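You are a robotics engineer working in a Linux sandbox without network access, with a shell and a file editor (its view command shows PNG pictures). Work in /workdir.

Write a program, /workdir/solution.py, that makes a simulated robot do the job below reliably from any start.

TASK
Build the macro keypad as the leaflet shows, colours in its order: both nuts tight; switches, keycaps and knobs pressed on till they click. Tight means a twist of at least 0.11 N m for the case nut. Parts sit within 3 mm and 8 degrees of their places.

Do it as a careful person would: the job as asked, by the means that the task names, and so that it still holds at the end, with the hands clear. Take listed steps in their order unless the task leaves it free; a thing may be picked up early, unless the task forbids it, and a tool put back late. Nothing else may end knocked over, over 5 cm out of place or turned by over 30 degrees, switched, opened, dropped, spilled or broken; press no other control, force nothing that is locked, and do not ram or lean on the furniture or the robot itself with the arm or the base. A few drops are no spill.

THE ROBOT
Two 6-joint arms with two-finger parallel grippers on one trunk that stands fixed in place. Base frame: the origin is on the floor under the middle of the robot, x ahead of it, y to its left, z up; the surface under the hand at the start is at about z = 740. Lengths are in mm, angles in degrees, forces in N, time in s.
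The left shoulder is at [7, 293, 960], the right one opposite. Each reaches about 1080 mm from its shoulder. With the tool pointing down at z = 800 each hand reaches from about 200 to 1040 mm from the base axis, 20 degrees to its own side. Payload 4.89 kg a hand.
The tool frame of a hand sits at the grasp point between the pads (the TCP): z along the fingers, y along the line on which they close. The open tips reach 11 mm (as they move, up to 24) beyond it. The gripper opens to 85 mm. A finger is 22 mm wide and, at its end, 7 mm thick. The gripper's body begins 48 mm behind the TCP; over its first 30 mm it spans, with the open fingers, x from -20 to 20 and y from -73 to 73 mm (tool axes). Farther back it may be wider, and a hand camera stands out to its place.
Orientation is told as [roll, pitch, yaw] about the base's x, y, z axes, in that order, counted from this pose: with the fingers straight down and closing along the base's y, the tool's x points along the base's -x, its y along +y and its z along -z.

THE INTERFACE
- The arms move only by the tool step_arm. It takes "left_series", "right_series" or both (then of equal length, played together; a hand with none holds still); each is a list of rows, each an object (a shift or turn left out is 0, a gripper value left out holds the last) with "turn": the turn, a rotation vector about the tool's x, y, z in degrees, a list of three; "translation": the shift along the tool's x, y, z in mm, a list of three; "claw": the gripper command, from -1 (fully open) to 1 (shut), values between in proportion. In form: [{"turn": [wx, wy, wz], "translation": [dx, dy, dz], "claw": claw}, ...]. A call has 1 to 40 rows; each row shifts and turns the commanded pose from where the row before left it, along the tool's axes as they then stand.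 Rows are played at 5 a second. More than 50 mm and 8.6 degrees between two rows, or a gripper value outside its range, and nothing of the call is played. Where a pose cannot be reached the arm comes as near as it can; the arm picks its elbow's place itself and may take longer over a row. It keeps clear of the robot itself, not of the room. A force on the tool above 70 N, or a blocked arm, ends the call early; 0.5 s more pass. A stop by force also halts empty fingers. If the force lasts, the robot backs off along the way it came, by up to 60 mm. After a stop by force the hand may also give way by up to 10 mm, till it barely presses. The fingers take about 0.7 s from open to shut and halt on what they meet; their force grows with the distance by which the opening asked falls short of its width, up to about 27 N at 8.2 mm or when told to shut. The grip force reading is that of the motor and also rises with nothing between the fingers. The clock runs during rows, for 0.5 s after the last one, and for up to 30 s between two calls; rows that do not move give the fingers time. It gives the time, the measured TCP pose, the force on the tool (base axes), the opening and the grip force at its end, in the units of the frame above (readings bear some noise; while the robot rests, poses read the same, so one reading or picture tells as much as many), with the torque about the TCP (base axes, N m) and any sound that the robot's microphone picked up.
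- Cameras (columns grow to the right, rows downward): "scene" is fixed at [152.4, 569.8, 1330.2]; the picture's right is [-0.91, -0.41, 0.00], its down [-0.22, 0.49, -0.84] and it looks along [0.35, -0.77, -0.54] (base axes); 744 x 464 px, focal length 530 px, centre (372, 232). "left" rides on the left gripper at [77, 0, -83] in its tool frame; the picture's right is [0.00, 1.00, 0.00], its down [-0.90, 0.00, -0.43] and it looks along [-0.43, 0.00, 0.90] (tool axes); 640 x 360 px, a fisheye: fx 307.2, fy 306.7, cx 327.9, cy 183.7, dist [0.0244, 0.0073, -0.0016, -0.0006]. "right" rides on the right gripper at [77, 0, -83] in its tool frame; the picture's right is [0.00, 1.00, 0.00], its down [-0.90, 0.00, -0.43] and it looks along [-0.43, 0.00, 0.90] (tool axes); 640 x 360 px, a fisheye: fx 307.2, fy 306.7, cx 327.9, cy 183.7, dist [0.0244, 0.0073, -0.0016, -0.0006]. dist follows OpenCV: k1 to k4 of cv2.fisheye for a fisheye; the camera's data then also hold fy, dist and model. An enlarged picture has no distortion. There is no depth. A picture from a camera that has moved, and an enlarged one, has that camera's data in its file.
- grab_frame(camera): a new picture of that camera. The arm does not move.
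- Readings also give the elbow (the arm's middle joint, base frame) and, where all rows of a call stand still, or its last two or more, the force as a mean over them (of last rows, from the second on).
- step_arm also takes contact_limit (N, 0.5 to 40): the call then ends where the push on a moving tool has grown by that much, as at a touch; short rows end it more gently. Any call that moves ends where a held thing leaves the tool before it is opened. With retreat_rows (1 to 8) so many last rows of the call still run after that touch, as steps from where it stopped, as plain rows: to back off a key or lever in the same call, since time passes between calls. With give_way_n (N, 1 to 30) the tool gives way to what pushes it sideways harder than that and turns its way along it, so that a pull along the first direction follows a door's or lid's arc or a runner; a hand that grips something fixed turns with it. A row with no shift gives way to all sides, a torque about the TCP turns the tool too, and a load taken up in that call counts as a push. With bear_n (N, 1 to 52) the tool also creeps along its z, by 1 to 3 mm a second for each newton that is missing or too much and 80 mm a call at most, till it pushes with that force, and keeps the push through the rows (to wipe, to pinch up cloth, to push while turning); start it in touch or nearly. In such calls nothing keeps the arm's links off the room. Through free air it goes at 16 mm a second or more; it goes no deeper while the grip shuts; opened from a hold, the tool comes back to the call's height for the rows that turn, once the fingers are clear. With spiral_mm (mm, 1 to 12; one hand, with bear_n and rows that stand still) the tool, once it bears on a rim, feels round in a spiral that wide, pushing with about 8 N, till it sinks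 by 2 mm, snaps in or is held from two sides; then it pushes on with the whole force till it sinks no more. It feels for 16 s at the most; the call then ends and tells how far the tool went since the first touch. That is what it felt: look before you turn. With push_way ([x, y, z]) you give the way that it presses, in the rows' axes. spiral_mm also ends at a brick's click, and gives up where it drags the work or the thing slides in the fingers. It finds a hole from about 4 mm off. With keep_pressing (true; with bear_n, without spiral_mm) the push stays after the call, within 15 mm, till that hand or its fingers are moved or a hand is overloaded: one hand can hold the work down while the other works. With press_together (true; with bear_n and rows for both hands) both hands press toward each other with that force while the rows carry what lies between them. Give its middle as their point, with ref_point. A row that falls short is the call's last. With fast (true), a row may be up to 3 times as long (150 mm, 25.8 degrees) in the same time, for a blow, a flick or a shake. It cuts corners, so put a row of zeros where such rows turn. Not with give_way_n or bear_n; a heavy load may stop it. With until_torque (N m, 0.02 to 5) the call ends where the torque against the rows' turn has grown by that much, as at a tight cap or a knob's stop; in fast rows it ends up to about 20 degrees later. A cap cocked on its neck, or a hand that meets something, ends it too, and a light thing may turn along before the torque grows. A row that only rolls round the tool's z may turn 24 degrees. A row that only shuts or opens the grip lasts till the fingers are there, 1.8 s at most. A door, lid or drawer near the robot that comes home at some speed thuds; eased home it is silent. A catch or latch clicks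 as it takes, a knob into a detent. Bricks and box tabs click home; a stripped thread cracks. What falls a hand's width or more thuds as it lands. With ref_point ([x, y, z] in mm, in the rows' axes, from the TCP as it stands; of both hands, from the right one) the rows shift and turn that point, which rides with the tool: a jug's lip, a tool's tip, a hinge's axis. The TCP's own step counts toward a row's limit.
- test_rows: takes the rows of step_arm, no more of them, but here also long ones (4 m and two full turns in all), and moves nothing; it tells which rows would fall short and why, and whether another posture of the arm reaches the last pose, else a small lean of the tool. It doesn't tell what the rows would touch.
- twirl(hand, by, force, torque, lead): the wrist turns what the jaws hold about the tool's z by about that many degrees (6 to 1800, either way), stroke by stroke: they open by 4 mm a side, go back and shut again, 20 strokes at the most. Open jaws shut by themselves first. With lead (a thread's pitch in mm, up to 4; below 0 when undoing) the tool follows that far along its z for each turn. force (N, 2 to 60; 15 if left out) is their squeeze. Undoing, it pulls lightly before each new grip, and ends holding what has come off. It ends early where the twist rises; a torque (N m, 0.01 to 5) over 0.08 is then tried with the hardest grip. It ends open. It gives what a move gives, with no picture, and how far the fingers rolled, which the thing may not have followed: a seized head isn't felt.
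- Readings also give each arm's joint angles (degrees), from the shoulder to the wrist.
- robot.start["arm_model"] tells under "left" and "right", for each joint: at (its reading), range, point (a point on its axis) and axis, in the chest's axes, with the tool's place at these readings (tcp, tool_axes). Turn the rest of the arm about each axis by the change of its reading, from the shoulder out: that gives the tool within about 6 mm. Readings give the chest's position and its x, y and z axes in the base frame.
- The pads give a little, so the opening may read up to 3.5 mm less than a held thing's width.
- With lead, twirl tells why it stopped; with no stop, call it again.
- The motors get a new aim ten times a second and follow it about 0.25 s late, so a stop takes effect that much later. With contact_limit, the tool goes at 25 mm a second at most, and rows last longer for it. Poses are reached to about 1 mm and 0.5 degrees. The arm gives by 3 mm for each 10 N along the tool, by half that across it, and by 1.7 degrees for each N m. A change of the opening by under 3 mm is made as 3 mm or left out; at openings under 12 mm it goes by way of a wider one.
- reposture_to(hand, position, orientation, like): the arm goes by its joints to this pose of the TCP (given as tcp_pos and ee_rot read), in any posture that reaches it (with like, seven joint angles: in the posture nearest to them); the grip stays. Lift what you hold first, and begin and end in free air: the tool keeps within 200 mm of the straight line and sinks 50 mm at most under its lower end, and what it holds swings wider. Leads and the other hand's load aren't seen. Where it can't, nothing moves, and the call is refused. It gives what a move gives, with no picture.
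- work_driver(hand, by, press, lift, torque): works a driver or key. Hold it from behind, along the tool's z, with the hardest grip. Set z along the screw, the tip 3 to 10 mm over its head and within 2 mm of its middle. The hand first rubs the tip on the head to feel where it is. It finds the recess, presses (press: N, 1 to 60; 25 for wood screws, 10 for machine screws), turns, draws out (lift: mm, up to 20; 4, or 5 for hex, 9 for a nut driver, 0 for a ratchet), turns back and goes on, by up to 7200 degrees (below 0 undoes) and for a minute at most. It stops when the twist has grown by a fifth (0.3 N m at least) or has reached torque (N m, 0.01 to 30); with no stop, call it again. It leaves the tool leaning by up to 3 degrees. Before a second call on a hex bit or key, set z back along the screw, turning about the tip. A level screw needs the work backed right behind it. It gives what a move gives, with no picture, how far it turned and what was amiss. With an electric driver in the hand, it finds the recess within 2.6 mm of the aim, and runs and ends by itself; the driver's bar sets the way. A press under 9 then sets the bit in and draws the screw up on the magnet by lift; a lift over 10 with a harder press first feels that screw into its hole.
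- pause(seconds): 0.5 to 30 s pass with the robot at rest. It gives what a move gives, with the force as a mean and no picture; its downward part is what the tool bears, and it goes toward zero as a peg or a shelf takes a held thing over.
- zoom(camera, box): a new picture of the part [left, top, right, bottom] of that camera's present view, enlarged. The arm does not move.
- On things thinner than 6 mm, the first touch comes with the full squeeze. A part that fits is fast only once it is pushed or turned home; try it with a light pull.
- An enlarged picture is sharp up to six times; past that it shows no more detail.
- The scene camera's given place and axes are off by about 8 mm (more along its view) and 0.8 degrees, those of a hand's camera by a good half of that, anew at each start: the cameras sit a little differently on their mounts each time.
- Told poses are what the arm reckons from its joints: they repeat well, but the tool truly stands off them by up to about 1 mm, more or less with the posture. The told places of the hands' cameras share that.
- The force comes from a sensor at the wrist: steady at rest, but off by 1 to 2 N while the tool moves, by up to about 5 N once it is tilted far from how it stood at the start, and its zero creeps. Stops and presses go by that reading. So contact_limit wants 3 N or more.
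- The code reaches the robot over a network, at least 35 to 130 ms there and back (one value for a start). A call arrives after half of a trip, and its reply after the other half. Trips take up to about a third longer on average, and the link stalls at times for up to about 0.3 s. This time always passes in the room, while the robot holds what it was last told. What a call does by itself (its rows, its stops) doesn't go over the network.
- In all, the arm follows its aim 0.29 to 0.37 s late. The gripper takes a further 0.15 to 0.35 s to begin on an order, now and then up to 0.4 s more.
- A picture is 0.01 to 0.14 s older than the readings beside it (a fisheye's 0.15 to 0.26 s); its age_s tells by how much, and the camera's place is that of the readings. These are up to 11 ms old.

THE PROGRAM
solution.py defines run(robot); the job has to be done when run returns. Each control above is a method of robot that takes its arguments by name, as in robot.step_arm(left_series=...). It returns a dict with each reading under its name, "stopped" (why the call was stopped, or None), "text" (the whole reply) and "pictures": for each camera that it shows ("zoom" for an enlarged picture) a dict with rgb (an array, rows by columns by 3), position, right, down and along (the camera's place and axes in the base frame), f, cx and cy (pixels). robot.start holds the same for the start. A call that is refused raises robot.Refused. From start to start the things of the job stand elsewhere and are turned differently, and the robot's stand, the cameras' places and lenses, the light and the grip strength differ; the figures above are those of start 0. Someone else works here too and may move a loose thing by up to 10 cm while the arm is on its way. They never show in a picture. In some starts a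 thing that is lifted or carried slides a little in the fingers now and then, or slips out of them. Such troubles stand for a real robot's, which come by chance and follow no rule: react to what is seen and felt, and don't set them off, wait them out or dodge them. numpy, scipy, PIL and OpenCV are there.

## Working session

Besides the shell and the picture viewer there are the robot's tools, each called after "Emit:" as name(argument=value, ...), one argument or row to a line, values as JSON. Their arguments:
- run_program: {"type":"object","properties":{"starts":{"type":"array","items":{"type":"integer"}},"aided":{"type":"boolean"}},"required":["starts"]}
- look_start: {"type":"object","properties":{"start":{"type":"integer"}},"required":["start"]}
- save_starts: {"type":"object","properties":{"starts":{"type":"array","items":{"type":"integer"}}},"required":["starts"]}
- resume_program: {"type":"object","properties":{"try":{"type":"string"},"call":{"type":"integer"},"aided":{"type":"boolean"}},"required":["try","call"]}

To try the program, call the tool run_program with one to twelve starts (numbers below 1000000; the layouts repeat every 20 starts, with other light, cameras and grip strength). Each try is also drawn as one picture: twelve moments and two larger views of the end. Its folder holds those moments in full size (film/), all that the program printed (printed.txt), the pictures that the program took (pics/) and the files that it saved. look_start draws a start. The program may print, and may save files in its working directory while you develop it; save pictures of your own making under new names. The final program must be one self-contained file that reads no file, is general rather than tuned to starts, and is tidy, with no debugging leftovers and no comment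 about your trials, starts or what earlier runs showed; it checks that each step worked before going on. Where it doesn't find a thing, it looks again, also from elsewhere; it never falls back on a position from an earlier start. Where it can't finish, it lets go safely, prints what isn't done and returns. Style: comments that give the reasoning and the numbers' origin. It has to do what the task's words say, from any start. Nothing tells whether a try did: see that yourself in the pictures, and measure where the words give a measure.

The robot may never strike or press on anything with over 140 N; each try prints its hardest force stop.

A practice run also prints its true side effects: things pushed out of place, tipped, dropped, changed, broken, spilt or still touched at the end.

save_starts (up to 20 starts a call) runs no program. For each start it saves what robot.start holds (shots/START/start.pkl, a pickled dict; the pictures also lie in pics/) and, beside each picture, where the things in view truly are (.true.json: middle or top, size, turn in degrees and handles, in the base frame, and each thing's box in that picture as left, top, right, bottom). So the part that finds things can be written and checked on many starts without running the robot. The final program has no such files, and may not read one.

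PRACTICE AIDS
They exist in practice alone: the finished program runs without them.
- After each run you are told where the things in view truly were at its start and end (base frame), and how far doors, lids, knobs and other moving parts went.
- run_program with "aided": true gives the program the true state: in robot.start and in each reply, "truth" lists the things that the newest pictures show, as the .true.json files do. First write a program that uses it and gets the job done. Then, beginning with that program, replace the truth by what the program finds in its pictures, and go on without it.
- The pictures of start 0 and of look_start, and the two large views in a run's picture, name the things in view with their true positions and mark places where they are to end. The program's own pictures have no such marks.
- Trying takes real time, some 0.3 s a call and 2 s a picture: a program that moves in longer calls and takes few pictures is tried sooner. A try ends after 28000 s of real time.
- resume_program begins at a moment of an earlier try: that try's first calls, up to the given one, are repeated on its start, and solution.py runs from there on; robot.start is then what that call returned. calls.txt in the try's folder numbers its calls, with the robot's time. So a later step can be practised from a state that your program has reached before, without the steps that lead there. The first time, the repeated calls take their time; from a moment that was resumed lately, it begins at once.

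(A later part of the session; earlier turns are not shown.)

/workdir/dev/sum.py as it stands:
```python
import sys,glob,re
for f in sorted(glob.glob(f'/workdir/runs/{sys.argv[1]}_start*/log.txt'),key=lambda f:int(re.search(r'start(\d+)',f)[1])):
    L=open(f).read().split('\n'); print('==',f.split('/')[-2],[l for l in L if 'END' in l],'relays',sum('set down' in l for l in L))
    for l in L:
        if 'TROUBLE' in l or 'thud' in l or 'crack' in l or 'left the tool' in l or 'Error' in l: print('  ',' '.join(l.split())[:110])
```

Emit:
run_program(
  starts=[34,35,37,39,43,51],
)

```text
start 34: the program ran to its end; ended at 3267 s after 1248 calls; force stops 0; side effects: none; picture: runs/031_start34/film.png
truly, at the start (base frame, mm): brass weight middle [714.0, 84.0, 753.0], turned -140.0 degrees; battery pack middle [775.0, 228.0, 753.0], turned -48.0 degrees; circuit board middle [754.0, -102.0, 768.0], turned -71.0 degrees; switch plate middle [779.0, -97.0, 752.0], turned -90.0 degrees; case nut middle [711.0, -276.0, 756.0], turned 99.0 degrees; case nut middle [876.0, -357.0, 748.0], turned 10.0 degrees; keypad switch middle [421.0, 230.0, 749.0], turned 160.0 degrees; keypad switch middle [393.0, 113.0, 749.0], turned 131.0 degrees; keypad switch middle [601.0, 76.0, 757.0], turned -178.0 degrees; keypad switch middle [532.0, 113.0, 757.0], turned 50.0 degrees; keypad switch middle [505.0, 29.0, 748.0], turned 95.0 degrees; keypad switch middle [529.0, 195.0, 757.0], turned -127.0 degrees; red blank keycap middle [476.0, -287.0, 746.0], turned -21.0 degrees; orange blank keycap middle [504.0, -385.0, 746.0], turned -102.0 degrees; yellow blank keycap middle [378.0, -412.0, 746.0], turned -4.0 degrees; green blank keycap middle [533.0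, -289.0, 754.0], turned 64.0 degrees
truly, at the end (base frame, mm): brass weight middle [609.0, -52.0, 758.0], turned -91.0 degrees; battery pack middle [608.0, -141.0, 758.0], turned 90.0 degrees; circuit board middle [609.0, -97.0, 774.0], turned -90.0 degrees; switch plate middle [609.0, -97.0, 769.0], turned -90.0 degrees; case nut middle [616.0, -205.0, 781.0], turned -41.0 degrees; case nut middle [617.0, 11.0, 781.0], turned -10.0 degrees; keypad switch middle [421.0, 230.0, 749.0], turned 160.0 degrees; keypad switch middle [610.0, -74.0, 778.0], turned 90.0 degrees; keypad switch middle [609.0, -17.0, 774.0], turned 90.0 degrees; keypad switch middle [609.0, -36.0, 774.0], turned 0.0 degrees; keypad switch middle [505.0, 29.0, 748.0], turned 95.0 degrees; keypad switch middle [609.0, -55.0, 774.0], turned 180.0 degrees; red blank keycap middle [476.0, -287.0, 746.0], turned -21.0 degrees; orange blank keycap middle [504.0, -385.0, 746.0], turned -102.0 degrees; yellow blank keycap middle [378.0, -412.0, 746.0], turned -4.0 degrees; green blank keycap middle [533.0, -289.0, 754.0], turned 64.0 degrees
weight, attempt 1: the fingers closed to 0 mm at the weight
weight, attempt 2: test drop
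battery, attempt 1: test drop
board, attempt 1: test drop
nut, attempt 1: test drop
nut, attempt 1: the switch isn't where it was
nut, attempt 2: the switch isn't where it was
nut, attempt 3: test drop
nut, attempt 4: the yellow cap isn't where it was
nut, attempt 5: the switch isn't where it was
nut, attempt 6: the nut left the fingers
nut, attempt 7: the nut left the fingers
switch, attempt 1: test drop
switch, attempt 2: the fingers closed to 0 mm at the switch
switch, attempt 1: test drop
switch, attempt 2: there is no room to take the switch
switch, attempt 1: test drop
switch, attempt 1: test drop
switch, attempt 2: there is no room to take the switch
switch, attempt 3: there is no room to take the switch
switch, attempt 4: there is no room to take the switch
switch, attempt 5: there is no room to take the switch
switch, attempt 6: there is no room to take the switch
switch, attempt 7: there is no room to take the switch
switch, attempt 8: there is no room to take the switch
switch, attempt 9: there is no room to take the switch
switch, attempt 10: there is no room to take the switch
Stopped because there is no room to take the switch. Not built in: switch, switch, switch, red cap, orange cap, yellow cap, green cap, blue cap, white cap, knob, knob.
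built 9 sim 3266.6

start 35: the program ran to its end; ended at 2963 s after 1250 calls; force stops 0; side effects: none; picture: runs/031_start35/film.png
truly, at the start (base frame, mm): brass weight middle [638.0, 208.0, 753.0], turned 92.0 degrees; battery pack middle [749.0, 288.0, 753.0], turned 40.0 degrees; circuit board middle [653.0, 99.0, 769.0], turned 90.0 degrees; switch plate middle [725.0, -27.0, 752.0], turned -103.0 degrees; case nut middle [635.0, -149.0, 756.0], turned 67.0 degrees; case nut middle [667.0, -233.0, 756.0], turned -97.0 degrees; keypad switch middle [458.0, 283.0, 749.0], turned -180.0 degrees; keypad switch middle [562.0, 156.0, 757.0], turned 66.0 degrees; keypad switch middle [429.0, 172.0, 749.0], turned 179.0 degrees; keypad switch middle [484.0, 249.0, 757.0], turned 73.0 degrees; keypad switch middle [527.0, 161.0, 757.0], turned -173.0 degrees; keypad switch middle [503.0, 116.0, 757.0], turned 57.0 degrees; red blank keycap middle [515.0, -276.0, 754.0], turned 78.0 degrees; orange blank keycap middle [408.0, -184.0, 746.0], turned -161.0 degrees; yellow blank keycap middle [459.0, -238.0, 750.0], turned 78.0 degrees; green blank keycap middle [499.0, -82.0, 754.0], turned 177.0 degrees
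truly, at the end (base frame, mm): brass weight middle [559.0, 49.0, 758.0], turned 90.0 degrees; battery pack middle [558.0, -41.0, 758.0], turned -90.0 degrees; circuit board middle [558.0, 5.0, 774.0], turned -90.0 degrees; switch plate middle [558.0, 5.0, 769.0], turned -90.0 degrees; case nut middle [567.0, 112.0, 781.0], turned 47.0 degrees; case nut middle [565.0, -104.0, 781.0], turned -151.0 degrees; keypad switch middle [558.0, 28.0, 774.0], turned -90.0 degrees; keypad switch middle [558.0, 47.0, 774.0], turned 90.0 degrees; keypad switch middle [559.0, 66.0, 774.0], turned 90.0 degrees; keypad switch middle [558.0, 9.0, 774.0], turned -1.0 degrees; keypad switch middle [559.0, 85.0, 774.0], turned 90.0 degrees; keypad switch middle [558.0, -10.0, 774.0], turned 0.0 degrees; red blank keycap middle [559.0, 85.0, 786.0], turned -91.0 degrees; orange blank keycap middle [625.0, 57.0, 757.0], turned 138.0 degrees; yellow blank keycap middle [458.0, -238.0, 750.0], turned 84.0 degrees; green blank keycap middle [499.0, -82.0, 754.0], turned 177.0 degrees
weight, attempt 1: test drop
battery, attempt 1: test drop
board, attempt 1: test drop
nut, attempt 1: test drop
nut, attempt 1: test drop
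switch, attempt 1: the switch left the fingers
switch, attempt 2: test drop
switch, attempt 3: the fingers closed to 4 mm at the switch
switch, attempt 4: the switch left the fingers
switch, attempt 1: test drop
switch, attempt 1: test drop
switch, attempt 1: test drop
switch, attempt 1: the fingers touched something on their way to the switch
red cap, attempt 1: test drop
orange cap, attempt 1: test drop
orange cap, attempt 2: the fingers touched something on their way to the orange cap
orange cap, attempt 3: the orange cap isn't where it was
orange cap, attempt 4: the fingers touched something on their way to the orange cap
orange cap, attempt 5: the fingers touched something on their way to the orange cap
orange cap, attempt 6: the fingers touched something on their way to the orange cap
orange cap, attempt 7: the orange cap isn't where it was
orange cap, attempt 8: the fingers touched something on their way to the orange cap
orange cap, attempt 9: no orange cap is to be seen
orange cap, attempt 10: the fingers touched something on their way to the orange cap
Stopped because the fingers touched something on their way to the orange cap. Not built in: orange cap, yellow cap, green cap, blue cap, white cap, knob, knob.
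built 13 sim 2963.1

start 37: the program ran to its end; ended at 789 s after 346 calls; force stops 0; side effects: none; picture: runs/031_start37/film.png
truly, at the start (base frame, mm): brass weight middle [695.0, -30.0, 753.0], turned 83.0 degrees; battery pack middle [682.0, 153.0, 753.0], turned -70.0 degrees; circuit board middle [669.0, 27.0, 766.0], turned -74.0 degrees; switch plate middle [740.0, -200.0, 752.0], turned -87.0 degrees; case nut middle [747.0, -367.0, 756.0], turned -45.0 degrees; case nut middle [740.0, -476.0, 756.0], turned -11.0 degrees; keypad switch middle [430.0, 109.0, 749.0], turned -38.0 degrees; keypad switch middle [486.0, 8.0, 757.0], turned 2.0 degrees; keypad switch middle [458.0, 49.0, 749.0], turned -5.0 degrees; keypad switch middle [544.0, 79.0, 757.0], turned -53.0 degrees; keypad switch middle [457.0, -38.0, 749.0], turned -15.0 degrees; keypad switch middle [507.0, 132.0, 757.0], turned 0.0 degrees; red blank keycap middle [464.0, -354.0, 753.0], turned -50.0 degrees; orange blank keycap middle [456.0, -404.0, 746.0], turned 161.0 degrees; yellow blank keycap middle [457.0, -458.0, 750.0], turned -63.0 degrees; green blank keycap middle [509.0, -451.0, 754.0], turned 53.0 degrees
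truly, at the end (base frame, mm): brass weight middle [557.0, -99.0, 763.0], turned 90.0 degrees; battery pack middle [682.0, 153.0, 753.0], turned -70.0 degrees; circuit board middle [387.0, -44.0, 751.0], turned -90.0 degrees; switch plate middle [740.0, -200.0, 752.0], turned -87.0 degrees; case nut middle [747.0, -367.0, 756.0], turned -45.0 degrees; case nut middle [740.0, -476.0, 756.0], turned -11.0 degrees; keypad switch middle [430.0, 109.0, 749.0], turned -38.0 degrees; keypad switch middle [486.0, 8.0, 757.0], turned 2.0 degrees; keypad switch middle [458.0, 49.0, 749.0], turned -5.0 degrees; keypad switch middle [544.0, 79.0, 757.0], turned -53.0 degrees; keypad switch middle [457.0, -38.0, 749.0], turned -15.0 degrees; keypad switch middle [507.0, 132.0, 757.0], turned 0.0 degrees; red blank keycap middle [464.0, -354.0, 753.0], turned -50.0 degrees; orange blank keycap middle [456.0, -404.0, 746.0], turned 161.0 degrees; yellow blank keycap middle [457.0, -459.0, 750.0], turned -63.0 degrees; green blank keycap middle [509.0, -451.0, 754.0], turned 53.0 degrees
weight, attempt 1: test drop
weight, attempt 2: the weight left the fingers
weight, attempt 3: there is no room to take the weight
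weight, attempt 4: there is no room to take the weight
weight, attempt 5: there is no room to take the weight
weight, attempt 6: there is no room to take the weight
weight, attempt 7: there is no room to take the weight
weight, attempt 8: there is no room to take the weight
weight, attempt 9: there is no room to take the weight
weight, attempt 10: there is no room to take the weight
Stopped because there is no room to take the weight. Not built in: weight, battery, board, plate, nut, nut, switch, switch, switch, switch, switch, switch, red cap, orange cap, yellow cap, green cap, blue cap, white cap, knob, knob.
built 0 sim 788.6

start 39: the program ran to its end; ended at 3561 s after 1585 calls; force stops 0; side effects: none; picture: runs/031_start39/film.png
truly, at the start (base frame, mm): brass weight middle [644.0, 15.0, 753.0], turned 175.0 degrees; battery pack middle [675.0, 303.0, 753.0], turned -31.0 degrees; circuit board middle [651.0, 53.0, 769.0], turned -90.0 degrees; switch plate middle [729.0, 53.0, 752.0], turned -90.0 degrees; case nut middle [732.0, -149.0, 756.0], turned 131.0 degrees; case nut middle [831.0, -224.0, 748.0], turned -171.0 degrees; keypad switch middle [477.0, 284.0, 757.0], turned 106.0 degrees; keypad switch middle [470.0, 199.0, 757.0], turned 146.0 degrees; keypad switch middle [346.0, 164.0, 749.0], turned 8.0 degrees; keypad switch middle [575.0, 211.0, 757.0], turned 75.0 degrees; keypad switch middle [478.0, 353.0, 757.0], turned 163.0 degrees; keypad switch middle [516.0, 262.0, 757.0], turned -93.0 degrees; red blank keycap middle [479.0, -218.0, 754.0], turned -56.0 degrees; orange blank keycap middle [483.0, -61.0, 754.0], turned -100.0 degrees; yellow blank keycap middle [561.0, -255.0, 754.0], turned 143.0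 degrees; green blank keycap middle [569.0, -152.0, 754.0], turned 33.0 degrees
truly, at the end (base frame, mm): brass weight middle [559.0, 98.0, 758.0], turned -90.0 degrees; battery pack middle [559.0, 9.0, 758.0], turned -90.0 degrees; circuit board middle [559.0, 53.0, 774.0], turned -90.0 degrees; switch plate middle [560.0, 53.0, 769.0], turned -90.0 degrees; case nut middle [567.0, 161.0, 781.0], turned 93.0 degrees; case nut middle [567.0, -55.0, 781.0], turned 4.0 degrees; keypad switch middle [560.0, 95.0, 774.0], turned 0.0 degrees; keypad switch middle [560.0, 57.0, 774.0], turned 0.0 degrees; keypad switch middle [560.0, 76.0, 774.0], turned 0.0 degrees; keypad switch middle [560.0, 134.0, 774.0], turned 0.0 degrees; keypad switch middle [560.0, 38.0, 774.0], turned 0.0 degrees; keypad switch middle [560.0, 115.0, 774.0], turned 0.0 degrees; red blank keycap middle [560.0, 134.0, 786.0], turned 0.0 degrees; orange blank keycap middle [560.0, 115.0, 786.0], turned 90.0 degrees; yellow blank keycap middle [560.0, 95.0, 786.0], turned 90.0 degrees; green blank keycap middle [560.0, 76.0, 786.0], turned -90.0 degrees
weight, attempt 1: test drop
battery, attempt 1: test drop
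board, attempt 1: test drop
nut, attempt 1: test drop
nut, attempt 1: test drop
nut, attempt 2: the nut isn't where it was
switch, attempt 1: test drop
switch, attempt 2: something lies on the seat of the switch
switch, attempt 3: something lies on the seat of the switch
switch, attempt 4: something lies on the seat of the switch
switch, attempt 5: something lies on the seat of the switch
switch, attempt 6: something lies on the seat of the switch
switch, attempt 1: test drop
switch, attempt 1: test drop
switch, attempt 1: test drop
red cap, attempt 1: test drop
orange cap, attempt 1: test drop
yellow cap, attempt 1: test drop
green cap, attempt 1: test drop
knob, attempt 1: test drop
knob, attempt 1: test drop
knob, attempt 2: the knob isn't where it was
knob, attempt 3: the knob left the fingers
built 20 sim 3561.3

start 43: the program ran to its end; ended at 3080 s after 1360 calls; force stops 0; side effects: none; picture: runs/031_start43/film.png
truly, at the start (base frame, mm): brass weight middle [785.0, -10.0, 753.0], turned 176.0 degrees; battery pack middle [870.0, 227.0, 753.0], turned -111.0 degrees; circuit board middle [801.0, -47.0, 769.0], turned -90.0 degrees; switch plate middle [879.0, -47.0, 752.0], turned -90.0 degrees; case nut middle [874.0, -201.0, 756.0], turned -33.0 degrees; case nut middle [880.0, -363.0, 756.0], turned -99.0 degrees; keypad switch middle [711.0, 267.0, 757.0], turned 130.0 degrees; keypad switch middle [681.0, 117.0, 757.0], turned -10.0 degrees; keypad switch middle [715.0, 117.0, 757.0], turned 141.0 degrees; keypad switch middle [625.0, 244.0, 757.0], turned -26.0 degrees; keypad switch middle [585.0, 124.0, 749.0], turned 51.0 degrees; keypad switch middle [625.0, 175.0, 757.0], turned 151.0 degrees; red blank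 keycap middle [619.0, -109.0, 754.0], turned -23.0 degrees; orange blank keycap middle [466.0, -267.0, 746.0], turned -131.0 degrees; yellow blank keycap middle [651.0, -175.0, 754.0], turned 130.0 degrees; green blank keycap middle [625.0, -343.0, 754.0], turned -127.0 degrees
truly, at the end (base frame, mm): brass weight middle [708.0, -2.0, 758.0], turned -91.0 degrees; battery pack middle [707.0, -91.0, 758.0], turned 90.0 degrees; circuit board middle [708.0, -46.0, 774.0], turned -90.0 degrees; switch plate middle [708.0, -46.0, 769.0], turned -90.0 degrees; case nut middle [716.0, 62.0, 781.0], turned -41.0 degrees; case nut middle [715.0, -154.0, 781.0], turned -150.0 degrees; keypad switch middle [708.0, -61.0, 774.0], turned 0.0 degrees; keypad switch middle [708.0, 15.0, 774.0], turned -90.0 degrees; keypad switch middle [709.0, 34.0, 774.0], turned 179.0 degrees; keypad switch middle [708.0, -23.0, 774.0], turned 89.0 degrees; keypad switch middle [708.0, -4.0, 774.0], turned 179.0 degrees; keypad switch middle [708.0, -42.0, 774.0], turned 90.0 degrees; red blank keycap middle [709.0, 34.0, 786.0], turned -90.0 degrees; orange blank keycap middle [708.0, 15.0, 786.0], turned -90.0 degrees; yellow blank keycap middle [708.0, -4.0, 786.0], turned -91.0 degrees; green blank keycap middle [708.0, -23.0, 786.0], turned -1.0 degrees
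weight, attempt 1: test drop
battery, attempt 1: test drop
board, attempt 1: test drop
board, attempt 2: the board left the fingers
nut, attempt 1: test drop
nut, attempt 1: test drop
switch, attempt 1: test drop
switch, attempt 1: test drop
switch, attempt 2: the switch isn't where it was
switch, attempt 1: test drop
switch, attempt 1: test drop
switch, attempt 2: the switch isn't where it was
red cap, attempt 1: test drop
orange cap, attempt 1: test drop
yellow cap, attempt 1: test drop
green cap, attempt 1: test drop
knob, attempt 1: test drop
knob, attempt 1: test drop
built 20 sim 3079.9

start 51: the program ran to its end; ended at 3206 s after 1381 calls; force stops 0; side effects: none; picture: runs/031_start51/film.png
truly, at the start (base frame, mm): brass weight middle [804.0, 191.0, 753.0], turned -9.0 degrees; battery pack middle [784.0, 320.0, 753.0], turned 180.0 degrees; circuit board middle [848.0, 192.0, 767.0], turned -96.0 degrees; switch plate middle [879.0, 3.0, 752.0], turned -90.0 degrees; case nut middle [822.0, -158.0, 756.0], turned -80.0 degrees; case nut middle [771.0, -319.0, 756.0], turned -101.0 degrees; keypad switch middle [622.0, 119.0, 757.0], turned -99.0 degrees; keypad switch middle [635.0, 300.0, 757.0], turned 137.0 degrees; keypad switch middle [694.0, 199.0, 757.0], turned 28.0 degrees; keypad switch middle [535.0, 114.0, 749.0], turned 51.0 degrees; keypad switch middle [565.0, 180.0, 749.0], turned -75.0 degrees; keypad switch middle [690.0, 251.0, 757.0], turned 29.0 degrees; red blank keycap middle [465.0, -89.0, 746.0], turned 18.0 degrees; orange blank keycap middle [658.0, -239.0, 754.0], turned -93.0 degrees; yellow blank keycap middle [585.0, -203.0, 746.0], turned -169.0 degrees; green blank keycap middle [641.0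, -188.0, 754.0], turned 89.0 degrees
truly, at the end (base frame, mm): brass weight middle [704.0, 50.0, 758.0], turned -89.0 degrees; battery pack middle [705.0, -39.0, 758.0], turned 91.0 degrees; circuit board middle [705.0, 6.0, 774.0], turned -89.0 degrees; switch plate middle [705.0, 6.0, 769.0], turned -89.0 degrees; case nut middle [715.0, -102.0, 781.0], turned -119.0 degrees; case nut middle [711.0, 114.0, 781.0], turned -126.0 degrees; keypad switch middle [704.0, 86.0, 774.0], turned 1.0 degrees; keypad switch middle [705.0, -9.0, 774.0], turned 0.0 degrees; keypad switch middle [705.0, 10.0, 774.0], turned 1.0 degrees; keypad switch middle [704.0, 67.0, 774.0], turned 91.0 degrees; keypad switch middle [704.0, 48.0, 774.0], turned 90.0 degrees; keypad switch middle [704.0, 29.0, 774.0], turned -179.0 degrees; red blank keycap middle [704.0, 86.0, 786.0], turned -90.0 degrees; orange blank keycap middle [704.0, 67.0, 786.0], turned 91.0 degrees; yellow blank keycap middle [704.0, 48.0, 786.0], turned 94.0 degrees; green blank keycap middle [704.0, 29.0, 786.0], turned 2.0 degrees
weight, attempt 1: test drop
battery, attempt 1: test drop
board, attempt 1: test drop
nut, attempt 1: test drop
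nut, attempt 1: test drop
switch, attempt 1: test drop
switch, attempt 1: test drop
switch, attempt 1: test drop
switch, attempt 1: test drop
red cap, attempt 1: test drop
red cap, attempt 2: there is no room to take the red cap
red cap, attempt 3: there is no room to take the red cap
red cap, attempt 4: there is no room to take the red cap
red cap, attempt 5: there is no room to take the red cap
red cap, attempt 6: there is no room to take the red cap
red cap, attempt 7: there is no room to take the red cap
red cap, attempt 8: there is no room to take the red cap
orange cap, attempt 1: test drop
yellow cap, attempt 1: test drop
green cap, attempt 1: test drop
knob, attempt 1: test drop
knob, attempt 1: test drop
built 20 sim 3206.2
```

```bash
cd /workdir; python dev/sum.py 031 | grep -v "test drop"
```

```text
== 031_start34 ['  3267 c1248 END built 9 real 5178'] relays 11
   83 c46 TROUBLE the fingers closed to 0 mm at the weight
   883 c381 TROUBLE the switch isn't where it was
   949 c410 TROUBLE the switch isn't where it was
   1167 c501 TROUBLE the yellow cap isn't where it was
   1237 c531 TROUBLE the switch isn't where it was
   1357 c577 ! step_arm stopped in row 5 (right hand): the held thing left the tool; the commanded pose is now th
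   1358 c578 TROUBLE the nut left the fingers
   1454 c623 ! step_arm stopped in row 5 (left hand): the held thing left the tool; the commanded pose is now the
   1455 c624 TROUBLE the nut left the fingers
   1961 c754 TROUBLE the fingers closed to 0 mm at the switch
   2193 c854 TROUBLE there is no room to take the switch
   2545 c1010 TROUBLE there is no room to take the switch
   2629 c1039 TROUBLE there is no room to take the switch
   2720 c1069 TROUBLE there is no room to take the switch
   2801 c1098 TROUBLE there is no room to take the switch
   2892 c1128 TROUBLE there is no room to take the switch
   2976 c1157 TROUBLE there is no room to take the switch
   3067 c1187 TROUBLE there is no room to take the switch
   3151 c1216 TROUBLE there is no room to take the switch
   3241 c1246 TROUBLE there is no room to take the switch
== 031_start35 ['  2963 c1250 END built 13 real 4685'] relays 9
   1162 c444 ! step_arm stopped in row 17 (right hand): the held thing left the tool; the commanded pose is now t
   1162 c445 TROUBLE the switch left the fingers
   1324 c511 TROUBLE the fingers closed to 4 mm at the switch
   1449 c560 ! step_arm stopped in row 8 (right hand): the held thing left the tool; the commanded pose is now th
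   1450 c561 TROUBLE the switch left the fingers
   2056 c839 TROUBLE the fingers touched something on their way to the switch
   2414 c1007 TROUBLE the fingers touched something on their way to the orange cap
   2477 c1038 TROUBLE the orange cap isn't where it was
   2551 c1068 TROUBLE the fingers touched something on their way to the orange cap
   2624 c1099 TROUBLE the fingers touched something on their way to the orange cap
   2694 c1130 TROUBLE the fingers touched something on their way to the orange cap
   2756 c1161 TROUBLE the orange cap isn't where it was
   2826 c1191 TROUBLE the fingers touched something on their way to the orange cap
   2887 c1218 TROUBLE no orange cap is to be seen
   2956 c1247 TROUBLE the fingers touched something on their way to the orange cap
== 031_start37 ['   789 c346 END built 0 real 2296'] relays 1
   241 c126 ! step_arm stopped in row 5 (right hand): the held thing left the tool; the commanded pose is now the
   242 c127 TROUBLE the weight left the fingers
   298 c155 TROUBLE there is no room to take the weight
   366 c182 TROUBLE there is no room to take the weight
   432 c209 TROUBLE there is no room to take the weight
   500 c236 TROUBLE there is no room to take the weight
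   566 c263 TROUBLE there is no room to take the weight
   633 c290 TROUBLE there is no room to take the weight
   703 c317 TROUBLE there is no room to take the weight
   771 c344 TROUBLE there is no room to take the weight
== 031_start39 ['  3561 c1585 END built 20 real 5523'] relays 22
   952 c423 TROUBLE the nut isn't where it was
   1332 c534 TROUBLE something lies on the seat of the switch
   1425 c580 TROUBLE something lies on the seat of the switch
   1524 c627 TROUBLE something lies on the seat of the switch
   1618 c673 TROUBLE something lies on the seat of the switch
   1715 c720 TROUBLE something lies on the seat of the switch
   3384 c1499 TROUBLE the knob isn't where it was
   3461 c1532 ! step_arm stopped in row 1 (left hand): the held thing left the tool; the commanded pose is now th
   3462 c1533 TROUBLE the knob left the fingers
== 031_start43 ['  3080 c1360 END built 20 real 4927'] relays 16
   588 c294 ! step_arm stopped in row 5 (left hand): the held thing left the tool; the commanded pose is now the 
   589 c295 TROUBLE the board left the fingers
   1494 c606 TROUBLE the switch isn't where it was
   1910 c785 TROUBLE the switch isn't where it was
== 031_start51 ['  3206 c1381 END built 20 real 5174'] relays 11
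   1920 c797 TROUBLE there is no room to take the red cap
   1990 c824 TROUBLE there is no room to take the red cap
   2058 c851 TROUBLE there is no room to take the red cap
   2127 c878 TROUBLE there is no room to take the red cap
   2197 c905 TROUBLE there is no room to take the red cap
   2267 c932 TROUBLE there is no room to take the red cap
   2334 c959 TROUBLE there is no room to take the red cap
```

```bash
cd /workdir; wc -l src/*.py; ls; ls dev; ls -d */ | head; ls tries 2>/dev/null | tail -20
```

```text
   191 src/10_geometry.py
   202 src/20_vision.py
   100 src/30_things.py
   263 src/35_finding.py
   283 src/40_hand.py
   208 src/50_bench.py
   132 src/55_moving.py
   293 src/60_handling.py
   274 src/70_job.py
  1946 total
data
dev
pics
runs
shots
solution.py
src
start0
base.py
base2.py
build.py
cal0.py
cal1.py
core.py
dims.py
ev.py
exp.py
fcal.py
fcal2.py
geo.py
head.py
hook.py
lib.py
mk.sh
models.py
mont.py
stat.py
sub.py
sum.py
sv.py
tsurvey.py
vis.py
data/
dev/
pics/
runs/
shots/
src/
start0/
```

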